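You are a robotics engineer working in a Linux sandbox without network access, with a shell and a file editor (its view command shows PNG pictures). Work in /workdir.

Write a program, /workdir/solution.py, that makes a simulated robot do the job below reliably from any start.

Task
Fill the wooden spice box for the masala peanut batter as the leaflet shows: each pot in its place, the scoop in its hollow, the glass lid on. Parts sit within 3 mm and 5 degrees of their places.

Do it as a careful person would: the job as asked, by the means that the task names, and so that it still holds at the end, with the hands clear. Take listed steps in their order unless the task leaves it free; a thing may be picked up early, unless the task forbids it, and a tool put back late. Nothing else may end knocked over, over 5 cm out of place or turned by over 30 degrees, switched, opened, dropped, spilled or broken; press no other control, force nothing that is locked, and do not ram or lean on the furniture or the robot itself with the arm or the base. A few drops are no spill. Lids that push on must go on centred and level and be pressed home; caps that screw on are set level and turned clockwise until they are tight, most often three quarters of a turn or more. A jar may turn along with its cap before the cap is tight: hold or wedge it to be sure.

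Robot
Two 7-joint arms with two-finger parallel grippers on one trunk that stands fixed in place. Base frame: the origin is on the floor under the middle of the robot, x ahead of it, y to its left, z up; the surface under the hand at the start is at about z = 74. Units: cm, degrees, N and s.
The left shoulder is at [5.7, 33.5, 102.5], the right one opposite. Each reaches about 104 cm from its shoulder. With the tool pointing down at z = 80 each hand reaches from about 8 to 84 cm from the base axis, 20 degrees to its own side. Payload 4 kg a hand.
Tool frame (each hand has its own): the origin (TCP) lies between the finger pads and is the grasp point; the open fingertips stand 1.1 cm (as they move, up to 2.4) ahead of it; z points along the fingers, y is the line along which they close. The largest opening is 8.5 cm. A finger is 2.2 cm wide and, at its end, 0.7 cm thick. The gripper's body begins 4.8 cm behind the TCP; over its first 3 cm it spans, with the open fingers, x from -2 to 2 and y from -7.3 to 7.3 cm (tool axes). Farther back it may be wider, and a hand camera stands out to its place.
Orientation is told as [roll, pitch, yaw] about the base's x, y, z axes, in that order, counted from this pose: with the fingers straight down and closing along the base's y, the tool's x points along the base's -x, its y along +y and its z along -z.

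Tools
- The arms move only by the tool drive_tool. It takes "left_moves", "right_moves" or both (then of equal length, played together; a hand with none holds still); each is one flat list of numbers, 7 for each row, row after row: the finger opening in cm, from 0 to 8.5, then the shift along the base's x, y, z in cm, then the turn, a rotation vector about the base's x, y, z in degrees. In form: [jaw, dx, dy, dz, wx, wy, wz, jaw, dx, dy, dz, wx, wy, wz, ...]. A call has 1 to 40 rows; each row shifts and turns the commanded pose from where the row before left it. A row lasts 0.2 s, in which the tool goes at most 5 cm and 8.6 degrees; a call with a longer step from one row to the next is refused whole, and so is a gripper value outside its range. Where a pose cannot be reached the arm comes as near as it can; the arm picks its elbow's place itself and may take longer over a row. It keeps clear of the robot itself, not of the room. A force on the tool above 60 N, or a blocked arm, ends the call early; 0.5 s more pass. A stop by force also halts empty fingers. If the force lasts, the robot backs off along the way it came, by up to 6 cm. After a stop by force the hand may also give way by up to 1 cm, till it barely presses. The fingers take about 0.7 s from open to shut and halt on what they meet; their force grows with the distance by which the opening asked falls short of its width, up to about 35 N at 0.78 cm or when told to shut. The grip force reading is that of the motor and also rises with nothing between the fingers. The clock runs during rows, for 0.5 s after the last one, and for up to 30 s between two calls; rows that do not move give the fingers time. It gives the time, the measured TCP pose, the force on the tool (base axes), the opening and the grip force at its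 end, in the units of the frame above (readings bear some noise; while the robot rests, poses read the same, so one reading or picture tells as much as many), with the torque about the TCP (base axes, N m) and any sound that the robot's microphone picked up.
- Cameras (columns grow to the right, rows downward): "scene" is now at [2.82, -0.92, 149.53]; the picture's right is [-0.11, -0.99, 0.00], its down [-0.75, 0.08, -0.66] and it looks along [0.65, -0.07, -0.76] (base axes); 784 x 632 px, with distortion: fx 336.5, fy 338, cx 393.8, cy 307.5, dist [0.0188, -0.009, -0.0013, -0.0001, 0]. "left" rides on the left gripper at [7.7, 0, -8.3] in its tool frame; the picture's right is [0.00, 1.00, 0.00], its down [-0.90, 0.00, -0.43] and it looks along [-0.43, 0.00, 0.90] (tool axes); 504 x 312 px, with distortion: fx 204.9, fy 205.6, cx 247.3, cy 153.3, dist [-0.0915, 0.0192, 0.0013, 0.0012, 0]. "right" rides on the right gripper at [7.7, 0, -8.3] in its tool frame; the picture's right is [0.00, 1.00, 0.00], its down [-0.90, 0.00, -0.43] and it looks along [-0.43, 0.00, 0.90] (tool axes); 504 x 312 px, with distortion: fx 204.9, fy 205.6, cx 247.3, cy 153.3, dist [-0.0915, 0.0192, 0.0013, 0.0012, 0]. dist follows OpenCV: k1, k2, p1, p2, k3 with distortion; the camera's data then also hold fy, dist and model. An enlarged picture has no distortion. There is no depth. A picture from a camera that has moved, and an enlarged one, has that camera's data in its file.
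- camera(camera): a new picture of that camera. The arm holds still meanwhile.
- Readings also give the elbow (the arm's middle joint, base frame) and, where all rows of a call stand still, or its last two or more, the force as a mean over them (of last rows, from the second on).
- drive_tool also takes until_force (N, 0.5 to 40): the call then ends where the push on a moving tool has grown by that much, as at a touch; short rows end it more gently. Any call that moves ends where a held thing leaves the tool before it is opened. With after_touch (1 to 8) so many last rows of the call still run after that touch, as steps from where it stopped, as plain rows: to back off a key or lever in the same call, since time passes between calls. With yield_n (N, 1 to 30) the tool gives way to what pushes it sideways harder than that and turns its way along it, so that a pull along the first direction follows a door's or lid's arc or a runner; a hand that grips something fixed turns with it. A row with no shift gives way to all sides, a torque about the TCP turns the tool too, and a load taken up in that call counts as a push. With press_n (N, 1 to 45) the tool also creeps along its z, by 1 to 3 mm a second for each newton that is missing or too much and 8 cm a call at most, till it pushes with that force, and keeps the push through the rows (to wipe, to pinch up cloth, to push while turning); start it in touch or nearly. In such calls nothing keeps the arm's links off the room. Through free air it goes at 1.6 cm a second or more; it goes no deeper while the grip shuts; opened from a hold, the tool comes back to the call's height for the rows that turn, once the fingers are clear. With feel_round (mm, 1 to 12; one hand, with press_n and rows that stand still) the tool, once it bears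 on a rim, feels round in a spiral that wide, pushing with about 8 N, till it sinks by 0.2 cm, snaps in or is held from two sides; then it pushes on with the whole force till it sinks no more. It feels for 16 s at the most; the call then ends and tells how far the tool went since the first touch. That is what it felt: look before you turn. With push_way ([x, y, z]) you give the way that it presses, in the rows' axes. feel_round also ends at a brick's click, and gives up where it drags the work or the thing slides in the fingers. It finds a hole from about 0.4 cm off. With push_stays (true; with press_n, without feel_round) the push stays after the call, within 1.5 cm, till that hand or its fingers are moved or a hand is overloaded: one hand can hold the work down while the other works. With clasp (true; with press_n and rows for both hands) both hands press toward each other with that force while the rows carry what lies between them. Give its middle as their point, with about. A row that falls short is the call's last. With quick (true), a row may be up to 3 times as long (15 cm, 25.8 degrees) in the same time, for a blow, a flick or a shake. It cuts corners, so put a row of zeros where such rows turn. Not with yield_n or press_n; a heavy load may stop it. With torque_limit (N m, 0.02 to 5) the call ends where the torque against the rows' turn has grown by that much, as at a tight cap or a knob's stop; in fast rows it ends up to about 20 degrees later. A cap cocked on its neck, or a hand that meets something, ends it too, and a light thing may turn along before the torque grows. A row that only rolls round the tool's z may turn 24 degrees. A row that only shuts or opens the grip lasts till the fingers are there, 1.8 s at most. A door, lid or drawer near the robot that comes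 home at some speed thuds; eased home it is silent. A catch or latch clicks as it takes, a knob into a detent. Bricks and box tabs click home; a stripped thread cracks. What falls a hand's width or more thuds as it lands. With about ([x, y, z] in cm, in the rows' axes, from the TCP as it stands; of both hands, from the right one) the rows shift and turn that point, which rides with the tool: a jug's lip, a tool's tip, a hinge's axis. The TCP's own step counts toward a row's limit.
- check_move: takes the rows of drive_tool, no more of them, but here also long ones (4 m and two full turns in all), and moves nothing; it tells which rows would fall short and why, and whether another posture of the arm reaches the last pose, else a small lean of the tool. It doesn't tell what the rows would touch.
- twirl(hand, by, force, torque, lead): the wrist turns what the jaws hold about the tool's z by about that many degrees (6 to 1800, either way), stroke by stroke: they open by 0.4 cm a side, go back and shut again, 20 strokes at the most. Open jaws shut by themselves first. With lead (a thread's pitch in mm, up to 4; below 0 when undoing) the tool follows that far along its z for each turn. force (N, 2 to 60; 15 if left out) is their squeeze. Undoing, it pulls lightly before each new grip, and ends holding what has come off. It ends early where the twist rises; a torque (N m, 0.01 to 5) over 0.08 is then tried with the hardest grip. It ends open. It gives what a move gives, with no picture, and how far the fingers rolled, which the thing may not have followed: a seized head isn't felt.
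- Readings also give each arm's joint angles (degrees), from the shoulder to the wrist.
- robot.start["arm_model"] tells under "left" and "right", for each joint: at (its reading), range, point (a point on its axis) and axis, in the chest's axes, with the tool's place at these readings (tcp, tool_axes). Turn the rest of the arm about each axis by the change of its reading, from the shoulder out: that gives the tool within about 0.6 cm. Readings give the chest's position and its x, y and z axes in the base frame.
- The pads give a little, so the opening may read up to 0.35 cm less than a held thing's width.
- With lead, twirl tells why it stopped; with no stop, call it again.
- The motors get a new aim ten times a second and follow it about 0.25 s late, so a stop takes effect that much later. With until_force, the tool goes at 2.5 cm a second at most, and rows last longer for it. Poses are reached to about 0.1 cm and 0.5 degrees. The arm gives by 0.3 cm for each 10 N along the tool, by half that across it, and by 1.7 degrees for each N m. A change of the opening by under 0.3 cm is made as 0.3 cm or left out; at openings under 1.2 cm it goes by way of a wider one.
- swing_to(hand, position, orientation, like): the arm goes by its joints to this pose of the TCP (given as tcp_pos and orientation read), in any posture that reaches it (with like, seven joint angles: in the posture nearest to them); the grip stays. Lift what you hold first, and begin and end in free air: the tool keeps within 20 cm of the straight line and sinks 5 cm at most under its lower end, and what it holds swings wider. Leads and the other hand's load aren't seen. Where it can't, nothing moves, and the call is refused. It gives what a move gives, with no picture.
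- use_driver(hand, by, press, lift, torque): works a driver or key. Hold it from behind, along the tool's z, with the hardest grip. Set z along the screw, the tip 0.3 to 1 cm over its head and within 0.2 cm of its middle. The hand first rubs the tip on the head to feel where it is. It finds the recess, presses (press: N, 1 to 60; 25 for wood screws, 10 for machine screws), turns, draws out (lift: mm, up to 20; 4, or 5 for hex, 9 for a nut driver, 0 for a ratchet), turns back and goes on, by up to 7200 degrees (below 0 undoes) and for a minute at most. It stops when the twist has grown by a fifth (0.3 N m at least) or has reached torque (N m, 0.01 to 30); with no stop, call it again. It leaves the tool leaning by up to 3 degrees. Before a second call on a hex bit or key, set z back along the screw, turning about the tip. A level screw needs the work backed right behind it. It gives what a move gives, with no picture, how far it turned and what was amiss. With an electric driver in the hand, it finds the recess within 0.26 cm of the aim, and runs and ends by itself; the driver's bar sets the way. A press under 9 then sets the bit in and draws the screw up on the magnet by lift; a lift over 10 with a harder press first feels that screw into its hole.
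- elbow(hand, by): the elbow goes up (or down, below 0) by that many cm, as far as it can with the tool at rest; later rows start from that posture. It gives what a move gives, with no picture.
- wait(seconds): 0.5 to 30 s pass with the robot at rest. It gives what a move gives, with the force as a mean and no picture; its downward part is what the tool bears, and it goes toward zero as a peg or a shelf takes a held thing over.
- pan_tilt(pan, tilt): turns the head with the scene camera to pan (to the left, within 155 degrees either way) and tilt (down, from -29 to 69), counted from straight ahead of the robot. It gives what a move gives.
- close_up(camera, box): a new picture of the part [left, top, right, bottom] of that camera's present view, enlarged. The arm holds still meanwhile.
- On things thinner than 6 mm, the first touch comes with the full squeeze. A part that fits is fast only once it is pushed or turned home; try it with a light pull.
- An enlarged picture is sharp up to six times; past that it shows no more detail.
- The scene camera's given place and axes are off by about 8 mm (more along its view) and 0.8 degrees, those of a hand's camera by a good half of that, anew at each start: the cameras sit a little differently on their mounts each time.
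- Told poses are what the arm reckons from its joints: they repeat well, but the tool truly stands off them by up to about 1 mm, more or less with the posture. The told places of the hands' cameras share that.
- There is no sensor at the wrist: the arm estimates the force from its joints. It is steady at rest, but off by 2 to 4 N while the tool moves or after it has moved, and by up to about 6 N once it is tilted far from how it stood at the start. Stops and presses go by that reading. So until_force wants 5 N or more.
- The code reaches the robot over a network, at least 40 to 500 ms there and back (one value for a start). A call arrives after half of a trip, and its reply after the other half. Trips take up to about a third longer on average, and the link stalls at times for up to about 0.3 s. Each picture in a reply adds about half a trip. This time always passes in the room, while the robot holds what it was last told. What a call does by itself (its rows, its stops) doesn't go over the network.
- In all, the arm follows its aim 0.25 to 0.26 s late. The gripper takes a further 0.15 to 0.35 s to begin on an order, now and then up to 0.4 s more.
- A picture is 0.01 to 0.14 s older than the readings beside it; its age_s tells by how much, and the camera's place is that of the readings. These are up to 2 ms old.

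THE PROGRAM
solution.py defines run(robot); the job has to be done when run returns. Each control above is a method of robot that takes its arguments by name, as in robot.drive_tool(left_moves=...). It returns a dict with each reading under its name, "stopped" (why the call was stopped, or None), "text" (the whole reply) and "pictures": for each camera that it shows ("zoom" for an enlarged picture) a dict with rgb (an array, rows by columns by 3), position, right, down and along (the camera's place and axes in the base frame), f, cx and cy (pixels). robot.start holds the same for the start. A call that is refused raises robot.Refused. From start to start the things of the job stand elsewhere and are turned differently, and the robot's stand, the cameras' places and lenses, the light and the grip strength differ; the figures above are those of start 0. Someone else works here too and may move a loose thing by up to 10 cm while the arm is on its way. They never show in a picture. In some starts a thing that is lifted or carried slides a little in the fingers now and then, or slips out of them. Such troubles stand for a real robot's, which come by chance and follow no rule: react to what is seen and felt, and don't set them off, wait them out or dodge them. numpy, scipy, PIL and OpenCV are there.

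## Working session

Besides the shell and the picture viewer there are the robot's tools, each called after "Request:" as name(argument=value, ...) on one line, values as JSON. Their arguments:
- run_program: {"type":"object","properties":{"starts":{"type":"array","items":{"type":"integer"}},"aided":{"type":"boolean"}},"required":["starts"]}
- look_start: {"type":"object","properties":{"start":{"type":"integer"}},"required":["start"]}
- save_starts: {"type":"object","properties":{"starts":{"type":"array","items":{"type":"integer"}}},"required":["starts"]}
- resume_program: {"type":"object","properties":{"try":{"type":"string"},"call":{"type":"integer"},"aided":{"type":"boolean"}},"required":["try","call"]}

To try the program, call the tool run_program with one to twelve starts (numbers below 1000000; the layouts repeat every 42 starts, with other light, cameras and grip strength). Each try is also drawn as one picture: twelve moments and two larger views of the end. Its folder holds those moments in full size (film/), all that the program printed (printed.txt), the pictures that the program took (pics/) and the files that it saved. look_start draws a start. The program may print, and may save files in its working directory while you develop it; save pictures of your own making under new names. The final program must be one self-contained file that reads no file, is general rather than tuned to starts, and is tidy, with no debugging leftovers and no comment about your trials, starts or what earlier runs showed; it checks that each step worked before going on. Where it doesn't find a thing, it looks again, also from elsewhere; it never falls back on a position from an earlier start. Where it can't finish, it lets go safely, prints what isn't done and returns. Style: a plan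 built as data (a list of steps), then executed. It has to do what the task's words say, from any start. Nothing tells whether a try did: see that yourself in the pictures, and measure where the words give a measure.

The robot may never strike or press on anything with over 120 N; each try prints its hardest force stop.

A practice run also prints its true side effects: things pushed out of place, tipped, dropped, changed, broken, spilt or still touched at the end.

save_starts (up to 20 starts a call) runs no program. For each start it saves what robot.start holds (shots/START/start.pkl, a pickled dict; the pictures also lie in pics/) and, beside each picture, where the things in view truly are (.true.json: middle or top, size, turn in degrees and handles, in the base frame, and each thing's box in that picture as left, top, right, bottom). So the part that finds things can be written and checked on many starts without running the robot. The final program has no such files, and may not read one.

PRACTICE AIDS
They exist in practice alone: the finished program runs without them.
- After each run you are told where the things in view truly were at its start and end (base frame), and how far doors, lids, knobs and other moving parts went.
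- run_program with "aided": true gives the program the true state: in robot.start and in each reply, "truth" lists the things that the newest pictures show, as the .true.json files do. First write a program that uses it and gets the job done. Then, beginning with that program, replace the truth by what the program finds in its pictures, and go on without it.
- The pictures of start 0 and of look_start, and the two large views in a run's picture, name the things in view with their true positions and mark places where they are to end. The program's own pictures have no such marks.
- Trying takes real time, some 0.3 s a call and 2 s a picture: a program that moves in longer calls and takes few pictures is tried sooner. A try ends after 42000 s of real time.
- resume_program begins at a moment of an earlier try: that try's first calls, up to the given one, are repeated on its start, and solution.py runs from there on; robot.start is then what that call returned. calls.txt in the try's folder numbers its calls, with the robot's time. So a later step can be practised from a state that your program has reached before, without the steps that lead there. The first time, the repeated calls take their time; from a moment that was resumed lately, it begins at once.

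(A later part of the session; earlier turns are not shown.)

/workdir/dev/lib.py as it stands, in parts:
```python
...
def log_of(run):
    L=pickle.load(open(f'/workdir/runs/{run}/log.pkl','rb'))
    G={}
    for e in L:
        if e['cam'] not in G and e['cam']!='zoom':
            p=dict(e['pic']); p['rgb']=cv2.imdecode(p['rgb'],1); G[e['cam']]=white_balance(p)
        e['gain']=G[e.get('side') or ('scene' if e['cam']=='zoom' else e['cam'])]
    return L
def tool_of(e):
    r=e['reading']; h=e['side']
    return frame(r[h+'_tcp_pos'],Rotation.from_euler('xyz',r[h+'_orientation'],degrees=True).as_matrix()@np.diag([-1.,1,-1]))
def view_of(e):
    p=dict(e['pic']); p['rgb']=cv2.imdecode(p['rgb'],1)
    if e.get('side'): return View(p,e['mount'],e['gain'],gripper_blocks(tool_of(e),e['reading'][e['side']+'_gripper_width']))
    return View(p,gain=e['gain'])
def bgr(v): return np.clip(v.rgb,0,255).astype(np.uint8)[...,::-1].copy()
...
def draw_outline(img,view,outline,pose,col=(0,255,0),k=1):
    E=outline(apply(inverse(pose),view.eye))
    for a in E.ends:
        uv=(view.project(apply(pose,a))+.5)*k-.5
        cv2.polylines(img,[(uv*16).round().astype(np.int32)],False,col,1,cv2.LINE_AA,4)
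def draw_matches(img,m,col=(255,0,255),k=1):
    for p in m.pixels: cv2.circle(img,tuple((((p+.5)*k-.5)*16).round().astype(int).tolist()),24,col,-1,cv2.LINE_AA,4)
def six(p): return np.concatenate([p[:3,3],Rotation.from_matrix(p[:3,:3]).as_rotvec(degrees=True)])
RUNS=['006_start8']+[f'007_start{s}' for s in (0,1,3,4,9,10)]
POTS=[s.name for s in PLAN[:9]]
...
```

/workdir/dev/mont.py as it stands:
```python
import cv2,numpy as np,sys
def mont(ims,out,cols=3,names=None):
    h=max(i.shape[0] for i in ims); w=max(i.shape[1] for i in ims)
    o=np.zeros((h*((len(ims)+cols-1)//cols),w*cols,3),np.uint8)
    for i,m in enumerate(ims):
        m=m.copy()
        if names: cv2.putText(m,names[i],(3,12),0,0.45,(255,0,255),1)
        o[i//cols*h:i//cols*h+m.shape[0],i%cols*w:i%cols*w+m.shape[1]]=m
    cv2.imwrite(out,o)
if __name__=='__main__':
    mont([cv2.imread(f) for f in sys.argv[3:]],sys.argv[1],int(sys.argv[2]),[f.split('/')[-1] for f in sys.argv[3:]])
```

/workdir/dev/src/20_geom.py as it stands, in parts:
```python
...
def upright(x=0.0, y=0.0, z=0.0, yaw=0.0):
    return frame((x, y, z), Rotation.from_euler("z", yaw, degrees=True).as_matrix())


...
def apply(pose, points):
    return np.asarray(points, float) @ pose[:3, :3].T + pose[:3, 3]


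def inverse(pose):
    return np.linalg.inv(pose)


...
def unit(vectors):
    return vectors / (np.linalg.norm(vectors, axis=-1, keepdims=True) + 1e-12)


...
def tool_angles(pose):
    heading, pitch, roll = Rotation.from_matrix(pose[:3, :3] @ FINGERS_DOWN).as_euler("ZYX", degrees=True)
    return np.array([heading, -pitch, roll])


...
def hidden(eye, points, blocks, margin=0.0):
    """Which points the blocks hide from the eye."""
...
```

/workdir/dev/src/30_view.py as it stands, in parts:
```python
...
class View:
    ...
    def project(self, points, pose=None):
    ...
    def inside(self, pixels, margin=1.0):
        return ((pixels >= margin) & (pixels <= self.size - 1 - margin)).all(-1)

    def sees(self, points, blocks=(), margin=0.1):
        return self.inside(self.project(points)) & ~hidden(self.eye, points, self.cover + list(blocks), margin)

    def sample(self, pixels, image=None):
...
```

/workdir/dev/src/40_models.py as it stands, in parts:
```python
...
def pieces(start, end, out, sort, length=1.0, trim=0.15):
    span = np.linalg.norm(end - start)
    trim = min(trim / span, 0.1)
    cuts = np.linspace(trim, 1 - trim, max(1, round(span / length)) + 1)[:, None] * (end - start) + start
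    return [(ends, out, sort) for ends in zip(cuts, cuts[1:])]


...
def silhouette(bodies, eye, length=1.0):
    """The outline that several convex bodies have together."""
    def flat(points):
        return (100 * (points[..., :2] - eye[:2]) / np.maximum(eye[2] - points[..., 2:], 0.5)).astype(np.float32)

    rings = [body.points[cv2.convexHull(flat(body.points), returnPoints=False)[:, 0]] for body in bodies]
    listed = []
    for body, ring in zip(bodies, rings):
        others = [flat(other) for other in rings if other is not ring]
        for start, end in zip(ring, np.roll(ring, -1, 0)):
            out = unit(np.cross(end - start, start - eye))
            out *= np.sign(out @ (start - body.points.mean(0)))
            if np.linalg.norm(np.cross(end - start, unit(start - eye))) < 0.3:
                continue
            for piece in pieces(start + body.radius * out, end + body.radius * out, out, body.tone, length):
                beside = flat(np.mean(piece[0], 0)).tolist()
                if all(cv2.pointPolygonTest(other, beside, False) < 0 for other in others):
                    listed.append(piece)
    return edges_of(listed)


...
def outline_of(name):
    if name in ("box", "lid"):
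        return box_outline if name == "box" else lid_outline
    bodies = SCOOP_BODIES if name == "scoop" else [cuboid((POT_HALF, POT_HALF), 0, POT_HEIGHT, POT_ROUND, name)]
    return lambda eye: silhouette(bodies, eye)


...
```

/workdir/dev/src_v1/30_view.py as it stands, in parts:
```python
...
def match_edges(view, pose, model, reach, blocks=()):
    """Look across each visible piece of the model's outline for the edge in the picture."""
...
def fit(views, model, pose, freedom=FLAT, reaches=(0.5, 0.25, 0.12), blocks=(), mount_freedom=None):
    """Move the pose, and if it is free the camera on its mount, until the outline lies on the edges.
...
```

View /workdir/pics/a.png

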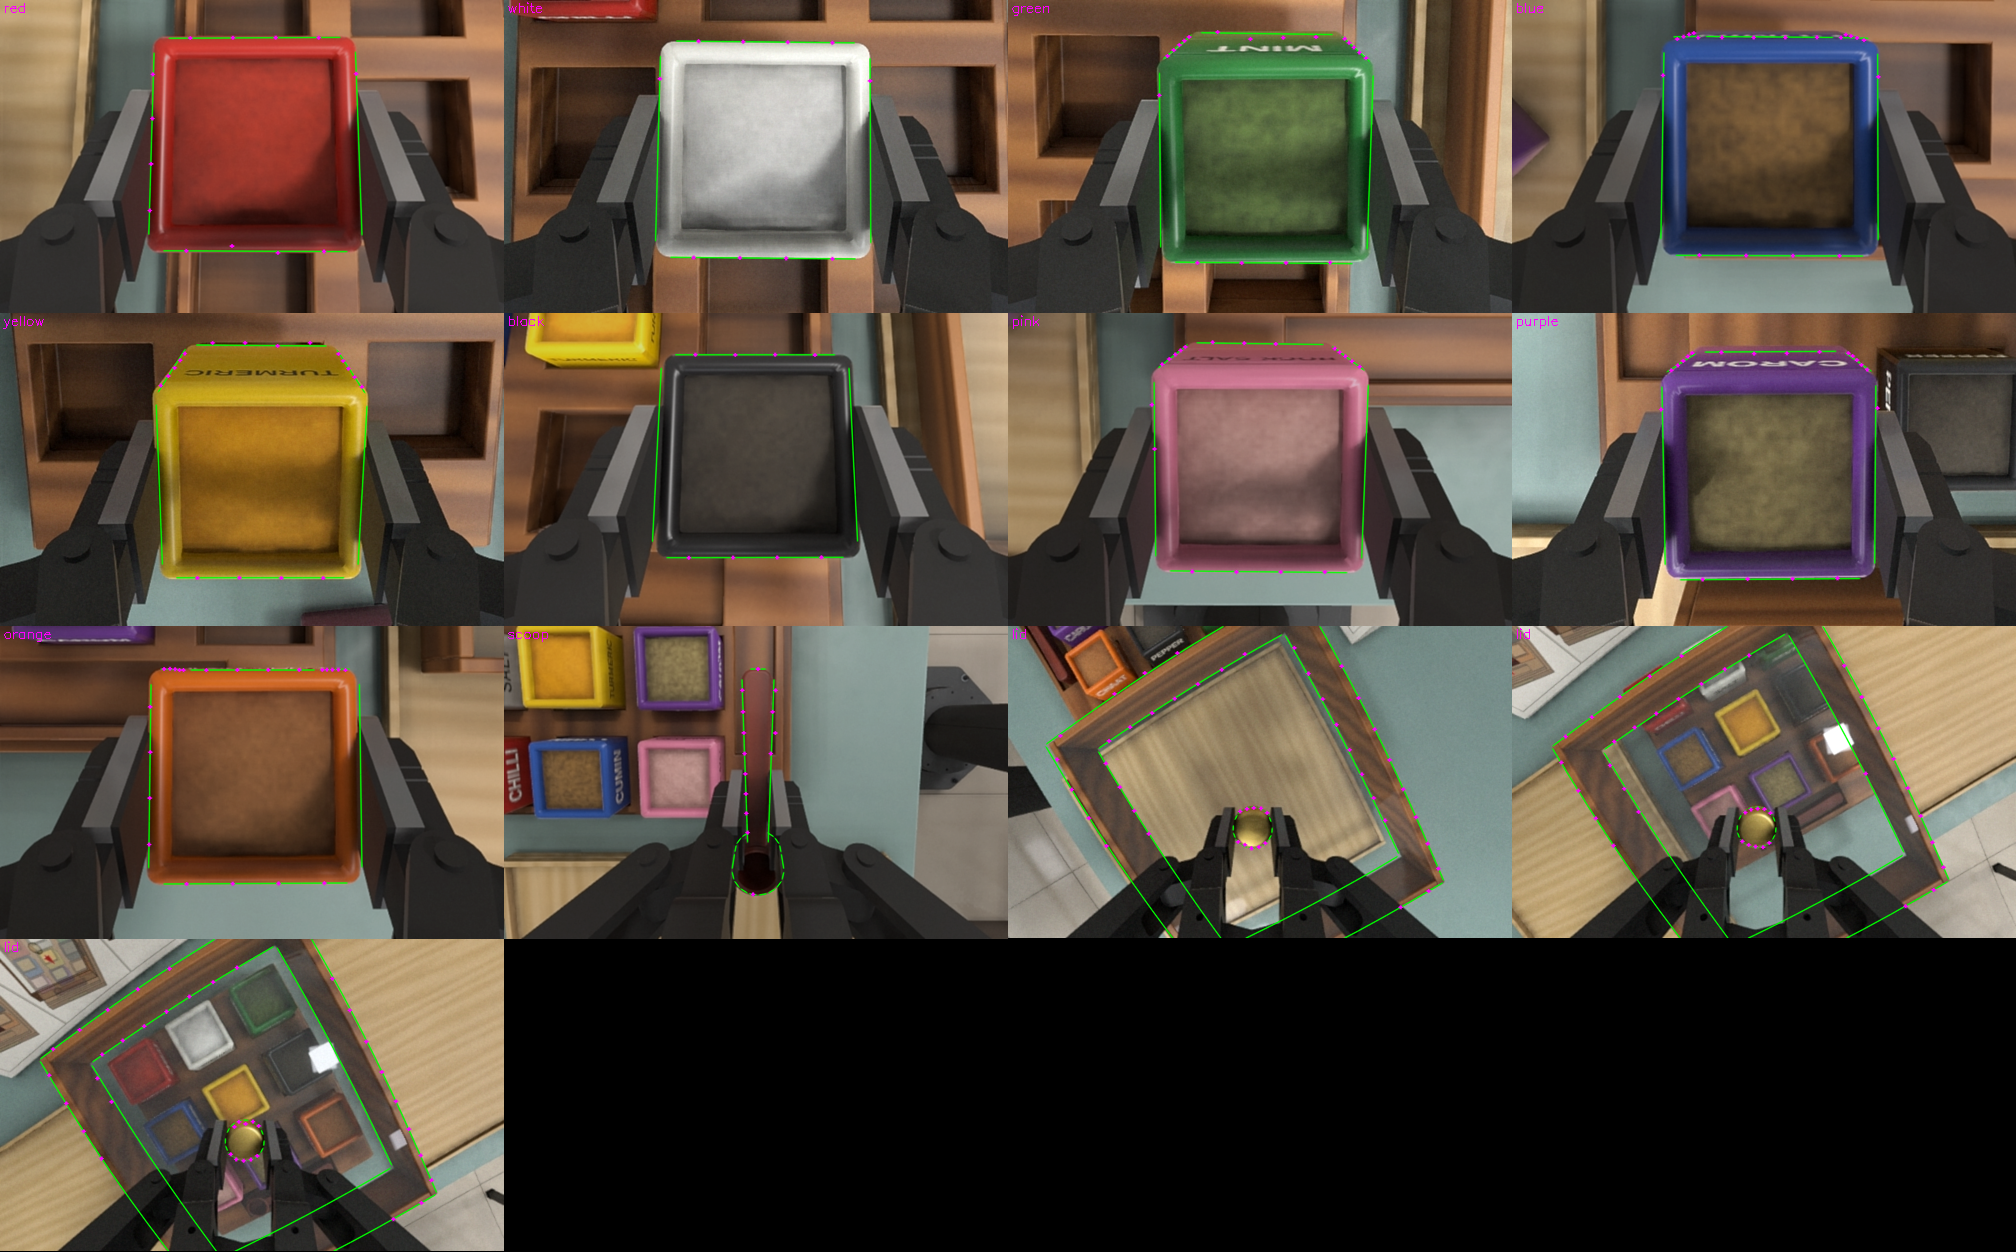

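```bash
cd /workdir/dev; python - <<'E'
p='src/40_models.py'; s=open(p).read()
s=s.replace('''            if np.linalg.norm(np.cross(end - start, unit(start - eye))) < 0.3:
                continue
            for piece in pieces(start + body.radius * out, end + body.radius * out, out, body.tone, length):
''','''            span, seen = np.linalg.norm(end - start), np.linalg.norm(np.cross(end - start, unit(start - eye)))
            if seen < 0.3:
                continue
            for piece in pieces(start + body.radius * out, end + body.radius * out, out, body.tone,
                                length * span / seen):
''')
open(p,'w').write(s)
p='src/30_view.py'; s=open(p).read()
s=s.replace('''    def sees(self, points, blocks=(), margin=0.1):
        return self.inside(self.project(points)) & ~hidden(self.eye, points, self.cover + list(blocks), margin)
''','''    def sees(self, points, blocks=()):
        return (self.inside(self.project(points)) & ~hidden(self.eye, points, self.cover, -0.15)
                & ~hidden(self.eye, points, blocks, 0.1))
''')
open(p,'w').write(s)
E
cat > f2.py <<'E'
from lib import *
import time,lib
if len(sys.argv)>1: lib.SHADE=float(sys.argv[1])
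out=[]
for run in RUNS:
  L=log_of(run); R={}
  for i,e in enumerate(L):
    n=e.get('name')
    if n in POTS and e['tag'] in('lifted','standoff','over'):
        v=view_of(e); tool=tool_of(e); p=tool@inverse(e['hold'])
        p=p@upright(yaw=90*round(tool_angles(e['hold'])[0]/90))
        f=fit([v],outline_of(n),p,(.5,.2,.5,.3,3,.7),(.5,.25,.12))
        d=six(inverse(p)@f.pose); tr=e['truth'][n]
        err=(apply(f.pose,(0,0,2.5))-tr['centre'])@p[:3,:3]
        R.setdefault(n,[]).append((e['tag'][:4]+e['cam'][0],d,f.support,f.count,err,tr['tilt']))
  for n,r in R.items():
    D=np.array([x[1] for x in r])
    if len(sys.argv)<2: print(run,n,'|'.join(f"{x[0]} {x[1][[0,1,2,4,5]]} {x[2]:.1f} t{x[5]}" for x in r))
    if len(r)==4 and max(x[5] for x in r)<2: out.append((D-np.median(D,0),np.array([x[4] for x in r])))
O=np.array([o[0] for o in out]); E=np.array([o[1] for o in out])
print('spread per tag',np.sqrt((O**2).mean(0)),'\nerr mean',E.mean(0),'\nerr sd',E.std(0))
E
python f2.py | cut -c1-260 | tail -48; python f2.py 0.15; python f2.py 0.8
```

```text
007_start1 red liftr [-0.05  0.03 -0.05 -0.74 -0.08] 1.0 t0|stanr [-0.08  0.03 -0.08 -0.58 -0.05] 1.0 t0|stanz [-0.05  0.03 -0.1  -0.94 -0.12] 1.0 t0|overr [-0.05  0.02 -0.08 -0.55 -0.08] 1.0 t0
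007_start1 white liftl [-0.08 -0.1   0.01  0.47  0.08] 0.8 t0|stanl [-0.02 -0.11  0.17  0.7   0.14] 0.8 t0|stanz [-0.02 -0.13  0.11  0.61  0.34] 0.8 t0|overl [-0.03 -0.12  0.18  0.68  0.01] 0.8 t0
007_start1 green liftr [-0.19 -0.06 -0.02  1.43 -0.19] 0.9 t0|stanr [-0.12  0.09  0.02 -0.76 -0.48] 0.9 t0|stanz [-0.16  0.09 -0.05 -0.64 -0.31] 0.9 t0|overr [-0.05  0.01  0.03 -1.32 -0.53] 1.0 t0
007_start1 blue liftl [-0.37 -0.19 -0.13  4.38  0.29] 0.8 t0|stanl [-0.26 -0.2   0.02  3.46  0.28] 1.0 t0|stanz [-0.47 -0.2  -0.04  5.67  0.38] 0.9 t0|overl [-0.5  -0.18 -0.02  5.86  0.25] 0.9 t0
007_start1 yellow liftr [-0.31 -0.11 -0.06  4.78 -0.18] 0.9 t0|stanr [-0.07 -0.04  0.02  0.62 -0.58] 0.9 t0|stanz [-0.05 -0.01 -0.03 -1.01 -0.32] 1.0 t0|overr [-0.37 -0.    0.08  4.14 -0.29] 1.0 t0
007_start1 black liftr [-0.63  0.06 -0.72  1.47 -0.17] 0.7 t0|stanr [-0.5  -0.02 -0.55  0.88 -0.3 ] 0.7 t0|stanz [-0.7  -0.1  -0.86  0.22 -0.25] 0.9 t0|overr [-0.48 -0.05 -0.42  0.2  -0.3 ] 0.7 t0
007_start1 pink liftr [-0.34  0.03 -0.03  2.09  0.04] 0.8 t0|stanr [-0.17  0.05  0.03 -0.16 -0.32] 0.9 t0|stanz [-0.19  0.05  0.02  0.34 -0.17] 0.9 t0|overr [-0.12  0.05  0.07 -0.41 -0.18] 0.8 t0
007_start1 purple liftl [-0.03 -0.21 -0.04 -0.67  0.03] 0.9 t0|stanl [-0.39 -0.21 -0.05  6.44 -0.08] 0.9 t0|stanz [-0.4  -0.2  -0.09  5.82  0.1 ] 0.9 t0|overl [-0.37 -0.23  0.01  4.77  0.02] 0.8 t0
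007_start1 orange liftl [-0.31 -0.13 -0.06  3.42  0.54] 1.0 t0|stanl [-0.43 -0.07 -0.08  3.19  0.04] 0.8 t0|stanz [-0.42 -0.04 -0.08  2.73  0.33] 0.9 t0|overl [-0.44  0.06 -0.52  0.35  0.4 ] 0.9 t0
007_start3 red liftr [-0.05 -0.   -0.05  1.62  0.08] 0.8 t0|stanr [-0.17  0.04 -0.44  0.17  0.36] 0.8 t0|stanz [-0.13 -0.08  0.    2.55  0.29] 0.8 t0|overr [-0.16  0.03 -0.5  -0.01  0.24] 0.9 t0
007_start3 white liftr [ 0.2  -0.12  0.21 -1.18 -0.05] 0.8 t0|stanr [ 0.28 -0.13  0.14 -2.96  0.05] 0.7 t0|stanz [ 0.24 -0.11  0.18 -1.62 -0.05] 0.7 t0|overr [ 0.32 -0.12  0.19 -3.08  0.01] 0.7 t0
007_start3 green liftr [-0.23  0.01 -0.2   2.35  0.21] 0.8 t0|stanr [ 0.02 -0.14  0.17  1.12  0.07] 0.7 t0|stanz [-0.11 -0.11  0.01  1.91 -0.08] 1.0 t0|overr [ 0.16 -0.11  0.09 -0.94 -0.4 ] 0.9 t0
007_start3 blue liftl [ 0.29 -0.01 -0.01 -0.48  0.25] 1.0 t0|stanl [ 0.26  0.07  0.08 -0.32  0.09] 1.0 t1|stanz [0.14 0.05 0.1  1.11 0.15] 1.0 t1|overl [ 0.3   0.07 -0.52 -0.54  0.05] 1.0 t2
007_start3 yellow liftr [-0.05 -0.1  -0.14  0.59  0.01] 0.8 t0|stanr [ 0.35 -0.13  0.1  -2.3   0.03] 0.8 t0|stanz [ 0.2  -0.11 -0.01 -2.22 -0.04] 0.9 t0|overr [ 0.27 -0.14  0.12 -3.3   0.17] 0.9 t0
007_start3 black liftl [ 0.1  -0.04  0.05  0.73  0.12] 0.8 t0|stanl [ 0.04 -0.14 -0.03  1.11  0.08] 0.8 t0|stanz [ 0.21  0.07  0.06 -1.1   0.13] 0.8 t0|overl [ 0.04 -0.18  0.02  1.13  0.13] 0.8 t0
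007_start3 pink liftl [ 0.11  0.13  0.06 -0.63  0.01] 1.0 t1|stanl [0.2  0.07 0.05 0.13 0.21] 0.8 t0|stanz [ 0.15  0.09 -0.01 -0.03 -0.23] 0.9 t0|overl [ 0.2   0.06  0.09 -0.79  0.19] 0.8 t0
007_start3 purple liftr [ 0.07 -0.13 -0.02 -0.11  0.23] 0.7 t0|stanr [-0.28 -0.08 -0.05  5.77  0.07] 0.7 t0|stanz [-0.2  -0.08 -0.01  3.86  0.23] 0.8 t0|overr [ 0.25 -0.07  0.06 -1.73  0.19] 0.7 t0
007_start3 orange liftl [ 0.01  0.09  0.   -1.48  0.14] 0.9 t0|stanl [-0.03  0.1   0.28 -1.4   0.17] 0.9 t1|stanz [-0.07  0.1   0.05 -0.75  0.23] 1.0 t1|overl [ 0.11 -0.04 -1.08  1.74 -0.1 ] 0.6 t29
007_start4 red liftl [-0.05 -0.12  0.02 -0.28  0.15] 1.0 t0|stanl [ 0.   -0.17 -0.03 -1.04  0.16] 0.9 t0|stanz [-0.03 -0.18 -0.05 -0.9   0.21] 1.0 t0|overl [ 0.06 -0.17 -0.03 -1.52  0.2 ] 0.9 t0
007_start4 white liftr [-0.05  0.15  0.12  0.5   0.09] 0.8 t0|stanr [-0.11  0.12  0.21  0.89  0.25] 0.8 t0|stanz [-0.1   0.08  0.09  0.49  0.3 ] 0.7 t0|overr [-0.11  0.1   0.25  0.88  0.11] 0.8 t0
007_start4 green liftr [ 0.08  0.12 -0.08  0.76  0.13] 1.0 t1|stanr [ 0.01  0.05  0.11 -0.16 -0.29] 0.9 t1|stanz [-0.23  0.09 -0.01  2.66 -0.09] 1.0 t1|overr [ 0.09  0.1   0.03 -1.64 -0.29] 1.0 t0
007_start4 blue liftl [-0.16  0.07 -0.11  1.04  0.12] 1.0 t0|stanl [-0.16  0.01  0.03  1.09 -0.18] 0.9 t0|stanz [-0.06  0.01 -0.02 -0.59 -0.04] 1.0 t0|overl [-0.01 -0.04  0.06 -1.89 -0.06] 1.0 t0
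007_start4 yellow liftr [-0.43  0.1  -0.07  5.5  -0.04] 0.8 t0|stanr [-0.09  0.21 -0.12 -1.05 -0.2 ] 0.9 t0|stanz [-0.06  0.14 -0.02 -1.94 -0.28] 1.0 t0|overr [-0.25  0.11  0.17  3.39 -0.01] 0.8 t0
007_start4 black liftr [-0.15  0.04 -0.22 -0.58 -0.34] 0.8 t0|stanr [-0.64 -0.06 -0.36  3.06 -0.07] 0.7 t0|stanz [-0.14  0.07 -0.04 -0.6  -0.34] 0.7 t0|overr [-0.46 -0.09 -0.31  0.09 -0.01] 0.6 t0
007_start4 pink liftr [-0.14  0.13 -0.01  3.39  0.11] 0.9 t0|stanr [ 0.14  0.1   0.11 -0.8  -0.12] 0.9 t1|stanz [ 0.14  0.11  0.06 -1.07 -0.11] 1.0 t1|overr [ 0.21  0.12  0.08 -1.26 -0.19] 0.9 t0
007_start4 purple liftl [-0.18 -0.15 -0.07 -0.24  0.02] 0.9 t0|stanl [-0.38 -0.15  0.01  4.71  0.03] 0.8 t0|stanz [-0.55 -0.14 -0.07  5.89  0.11] 0.9 t0|overl [-0.4  -0.18  0.14  3.45  0.21] 0.8 t0
007_start4 orange liftl [-0.05 -0.21 -0.05  0.92  0.32] 1.0 t0|stanl [-0.26 -0.09 -0.01  1.8   0.11] 0.9 t0|stanz [-0.18 -0.08  0.01  0.22  0.11] 1.0 t0|overl [-0.27 -0.1   0.01  2.45 -0.02] 0.9 t0
007_start9 red liftr [-0.02 -0.07 -0.04  0.3  -0.47] 1.0 t1|stanr [ 0.1  -0.09 -0.11  0.52 -0.6 ] 0.9 t1|stanz [ 0.14 -0.06 -0.15 -0.08 -0.68] 1.0 t1|overr [ 0.13 -0.1  -0.42  0.6  -0.61] 0.9 t2
007_start9 white liftr [ 0.08 -0.06  0.13  0.02 -0.38] 0.8 t0|stanr [ 0.14 -0.06  0.2  -0.82 -0.58] 0.9 t0|stanz [ 0.08 -0.06  0.15  0.13 -0.59] 0.8 t0|overr [ 0.17 -0.06  0.16 -1.37 -0.6 ] 0.9 t0
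007_start9 green liftr [ 0.06  0.02 -0.06 -0.35 -0.67] 1.0 t0|stanr [ 0.13 -0.1  -0.34 -1.92 -0.72] 0.9 t2|stanz [-0.11 -0.07 -0.41  1.86 -0.59] 0.9 t2|overr [ 0.24 -0.08 -0.32 -3.43 -0.68] 0.9 t2
007_start9 blue liftl [ 0.1   0.   -0.04  0.11 -0.4 ] 1.0 t1|stanl [ 0.12  0.03  0.08 -0.04 -0.44] 1.0 t1|stanz [ 0.04  0.05  0.08  1.05 -0.31] 1.0 t1|overl [ 0.11  0.02  0.12  0.33 -0.43] 1.0 t0
007_start9 yellow liftr [ 0.02  0.01 -0.04  0.6  -0.44] 0.8 t0|stanr [ 0.27 -0.    0.08 -3.21 -0.52] 0.8 t0|stanz [ 0.16 -0.01  0.03 -1.66 -0.67] 1.0 t0|overr [ 0.32 -0.02  0.17 -2.74 -0.36] 0.9 t0
007_start9 black liftr [-0.22 -0.22 -0.31  3.48 -0.17] 0.6 t0|stanr [-0.04 -0.04 -0.08  2.44 -0.44] 0.8 t0|stanz [-0.16 -0.02 -0.15  2.86  0.01] 0.7 t0|overr [ 0.18 -0.18 -0.24 -2.87 -0.28] 0.7 t0
007_start9 pink liftr [ 0.06  0.05  0.07 -0.2  -0.42] 0.9 t0|stanr [ 0.1  -0.05  0.12 -0.11 -0.49] 1.0 t0|stanz [ 0.07 -0.06  0.13 -0.12 -0.75] 0.9 t0|overr [ 0.1  -0.01  0.2  -0.42 -0.56] 0.9 t0
007_start9 purple liftr [-0.05 -0.02 -0.02 -0.42 -0.7 ] 1.0 t0|stanr [-0.15 -0.03  0.08  0.86 -0.65] 1.0 t0|stanz [-0.28 -0.04  0.07  3.27 -0.35] 0.9 t0|overr [-0.4   0.04  0.03  4.9  -0.5 ] 0.8 t0
007_start9 orange liftr [ 0.04 -0.08  0.04 -0.85 -0.46] 0.9 t0|stanr [ 0.07 -0.07  0.09 -1.09 -0.16] 0.9 t0|stanz [ 0.04 -0.09  0.09 -0.58 -0.35] 0.9 t0|overr [ 0.04 -0.    0.11 -0.91 -0.2 ] 0.9 t0
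spread per tag [[0.17 0.06 0.13 0.02 2.21 0.15]
 [0.09 0.02 0.06 0.01 1.19 0.11]
 [0.08 0.04 0.07 0.01 1.13 0.11]
 [0.11 0.05 0.11 0.02 1.64 0.1 ]] 
err mean [[-0.04 -0.01 -0.06]
 [-0.03 -0.02  0.02]
 [-0.06 -0.02 -0.  ]
 [-0.04 -0.02  0.02]] 
err sd [[0.13 0.09 0.18]
 [0.14 0.08 0.16]
 [0.14 0.08 0.15]
 [0.16 0.09 0.18]]
spread per tag [[0.17 0.06 0.16 0.02 2.18 0.18]
 [0.06 0.02 0.06 0.01 1.03 0.12]
 [0.08 0.04 0.06 0.01 1.25 0.1 ]
 [0.12 0.03 0.11 0.02 1.72 0.1 ]] 
err mean [[-0.04 -0.01 -0.07]
 [-0.03 -0.02  0.02]
 [-0.05 -0.01  0.01]
 [-0.02 -0.02  0.05]] 
err sd [[0.12 0.09 0.21]
 [0.13 0.08 0.16]
 [0.11 0.07 0.09]
 [0.14 0.08 0.15]]
spread per tag [[0.16 0.06 0.11 0.02 2.27 0.17]
 [0.06 0.02 0.06 0.01 0.95 0.13]
 [0.08 0.03 0.11 0.01 1.11 0.09]
 [0.12 0.03 0.05 0.02 1.56 0.14]] 
err mean [[-0.04 -0.01 -0.05]
 [-0.03 -0.02  0.  ]
 [-0.06 -0.03 -0.02]
 [-0.04 -0.02  0.02]] 
err sd [[0.11 0.09 0.16]
 [0.14 0.08 0.17]
 [0.14 0.08 0.17]
 [0.15 0.09 0.15]]
```

```bash
cd /workdir/dev; cat > f3.py <<'E'
from lib import *
ims=[];names=[]
for run,n in [('007_start1','blue'),('007_start1','purple'),('007_start1','black'),('007_start3','white'),('007_start4','purple'),('007_start3','yellow')]:
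  L=log_of(run)
  for i,e in enumerate(L):
    if e.get('name')==n and e['tag']=='standoff' and e['cam']=='zoom':
        v=view_of(e); tool=tool_of(e); p=tool@inverse(e['hold'])
        p=p@upright(yaw=90*round(tool_angles(e['hold'])[0]/90))
        f=fit([v],outline_of(n),p,(.5,.2,.5,.01,.01,.7),(.5,.25,.12)); print(n,six(inverse(p)@f.pose),tool_angles(e['hold']))
        k=2.4; im=cv2.resize(bgr(v),None,fx=k,fy=k,interpolation=cv2.INTER_CUBIC)
        im=(255*(im/255.)**.7).astype(np.uint8)
        draw_outline(im,v,outline_of(n),f.pose,k=k); draw_matches(im,match_edges(v,f.pose,outline_of(n),.25),k=k); ims.append(im[:,290:920]); names.append(n)
mont(ims,'/workdir/pics/a.png',3,names)
E
python f3.py
```

```text
blue [-0.08 -0.21 -0.02  0.   -0.    0.38] [90.2 20.  -0.1]
purple [-0.01 -0.2  -0.09  0.   -0.    0.12] [89.8 20.1 -0.2]
black [-0.69 -0.09 -0.88 -0.    0.   -0.22] [179.8  20.1   0. ]
white [ 0.13 -0.13  0.17  0.    0.    0.14] [179.7  29.7   0.1]
purple [-0.14 -0.14 -0.03  0.    0.    0.18] [180.   20.2   0.1]
yellow [ 0.16 -0.12  0.04  0.   -0.    0.05] [90.2 10.   0. ]
```

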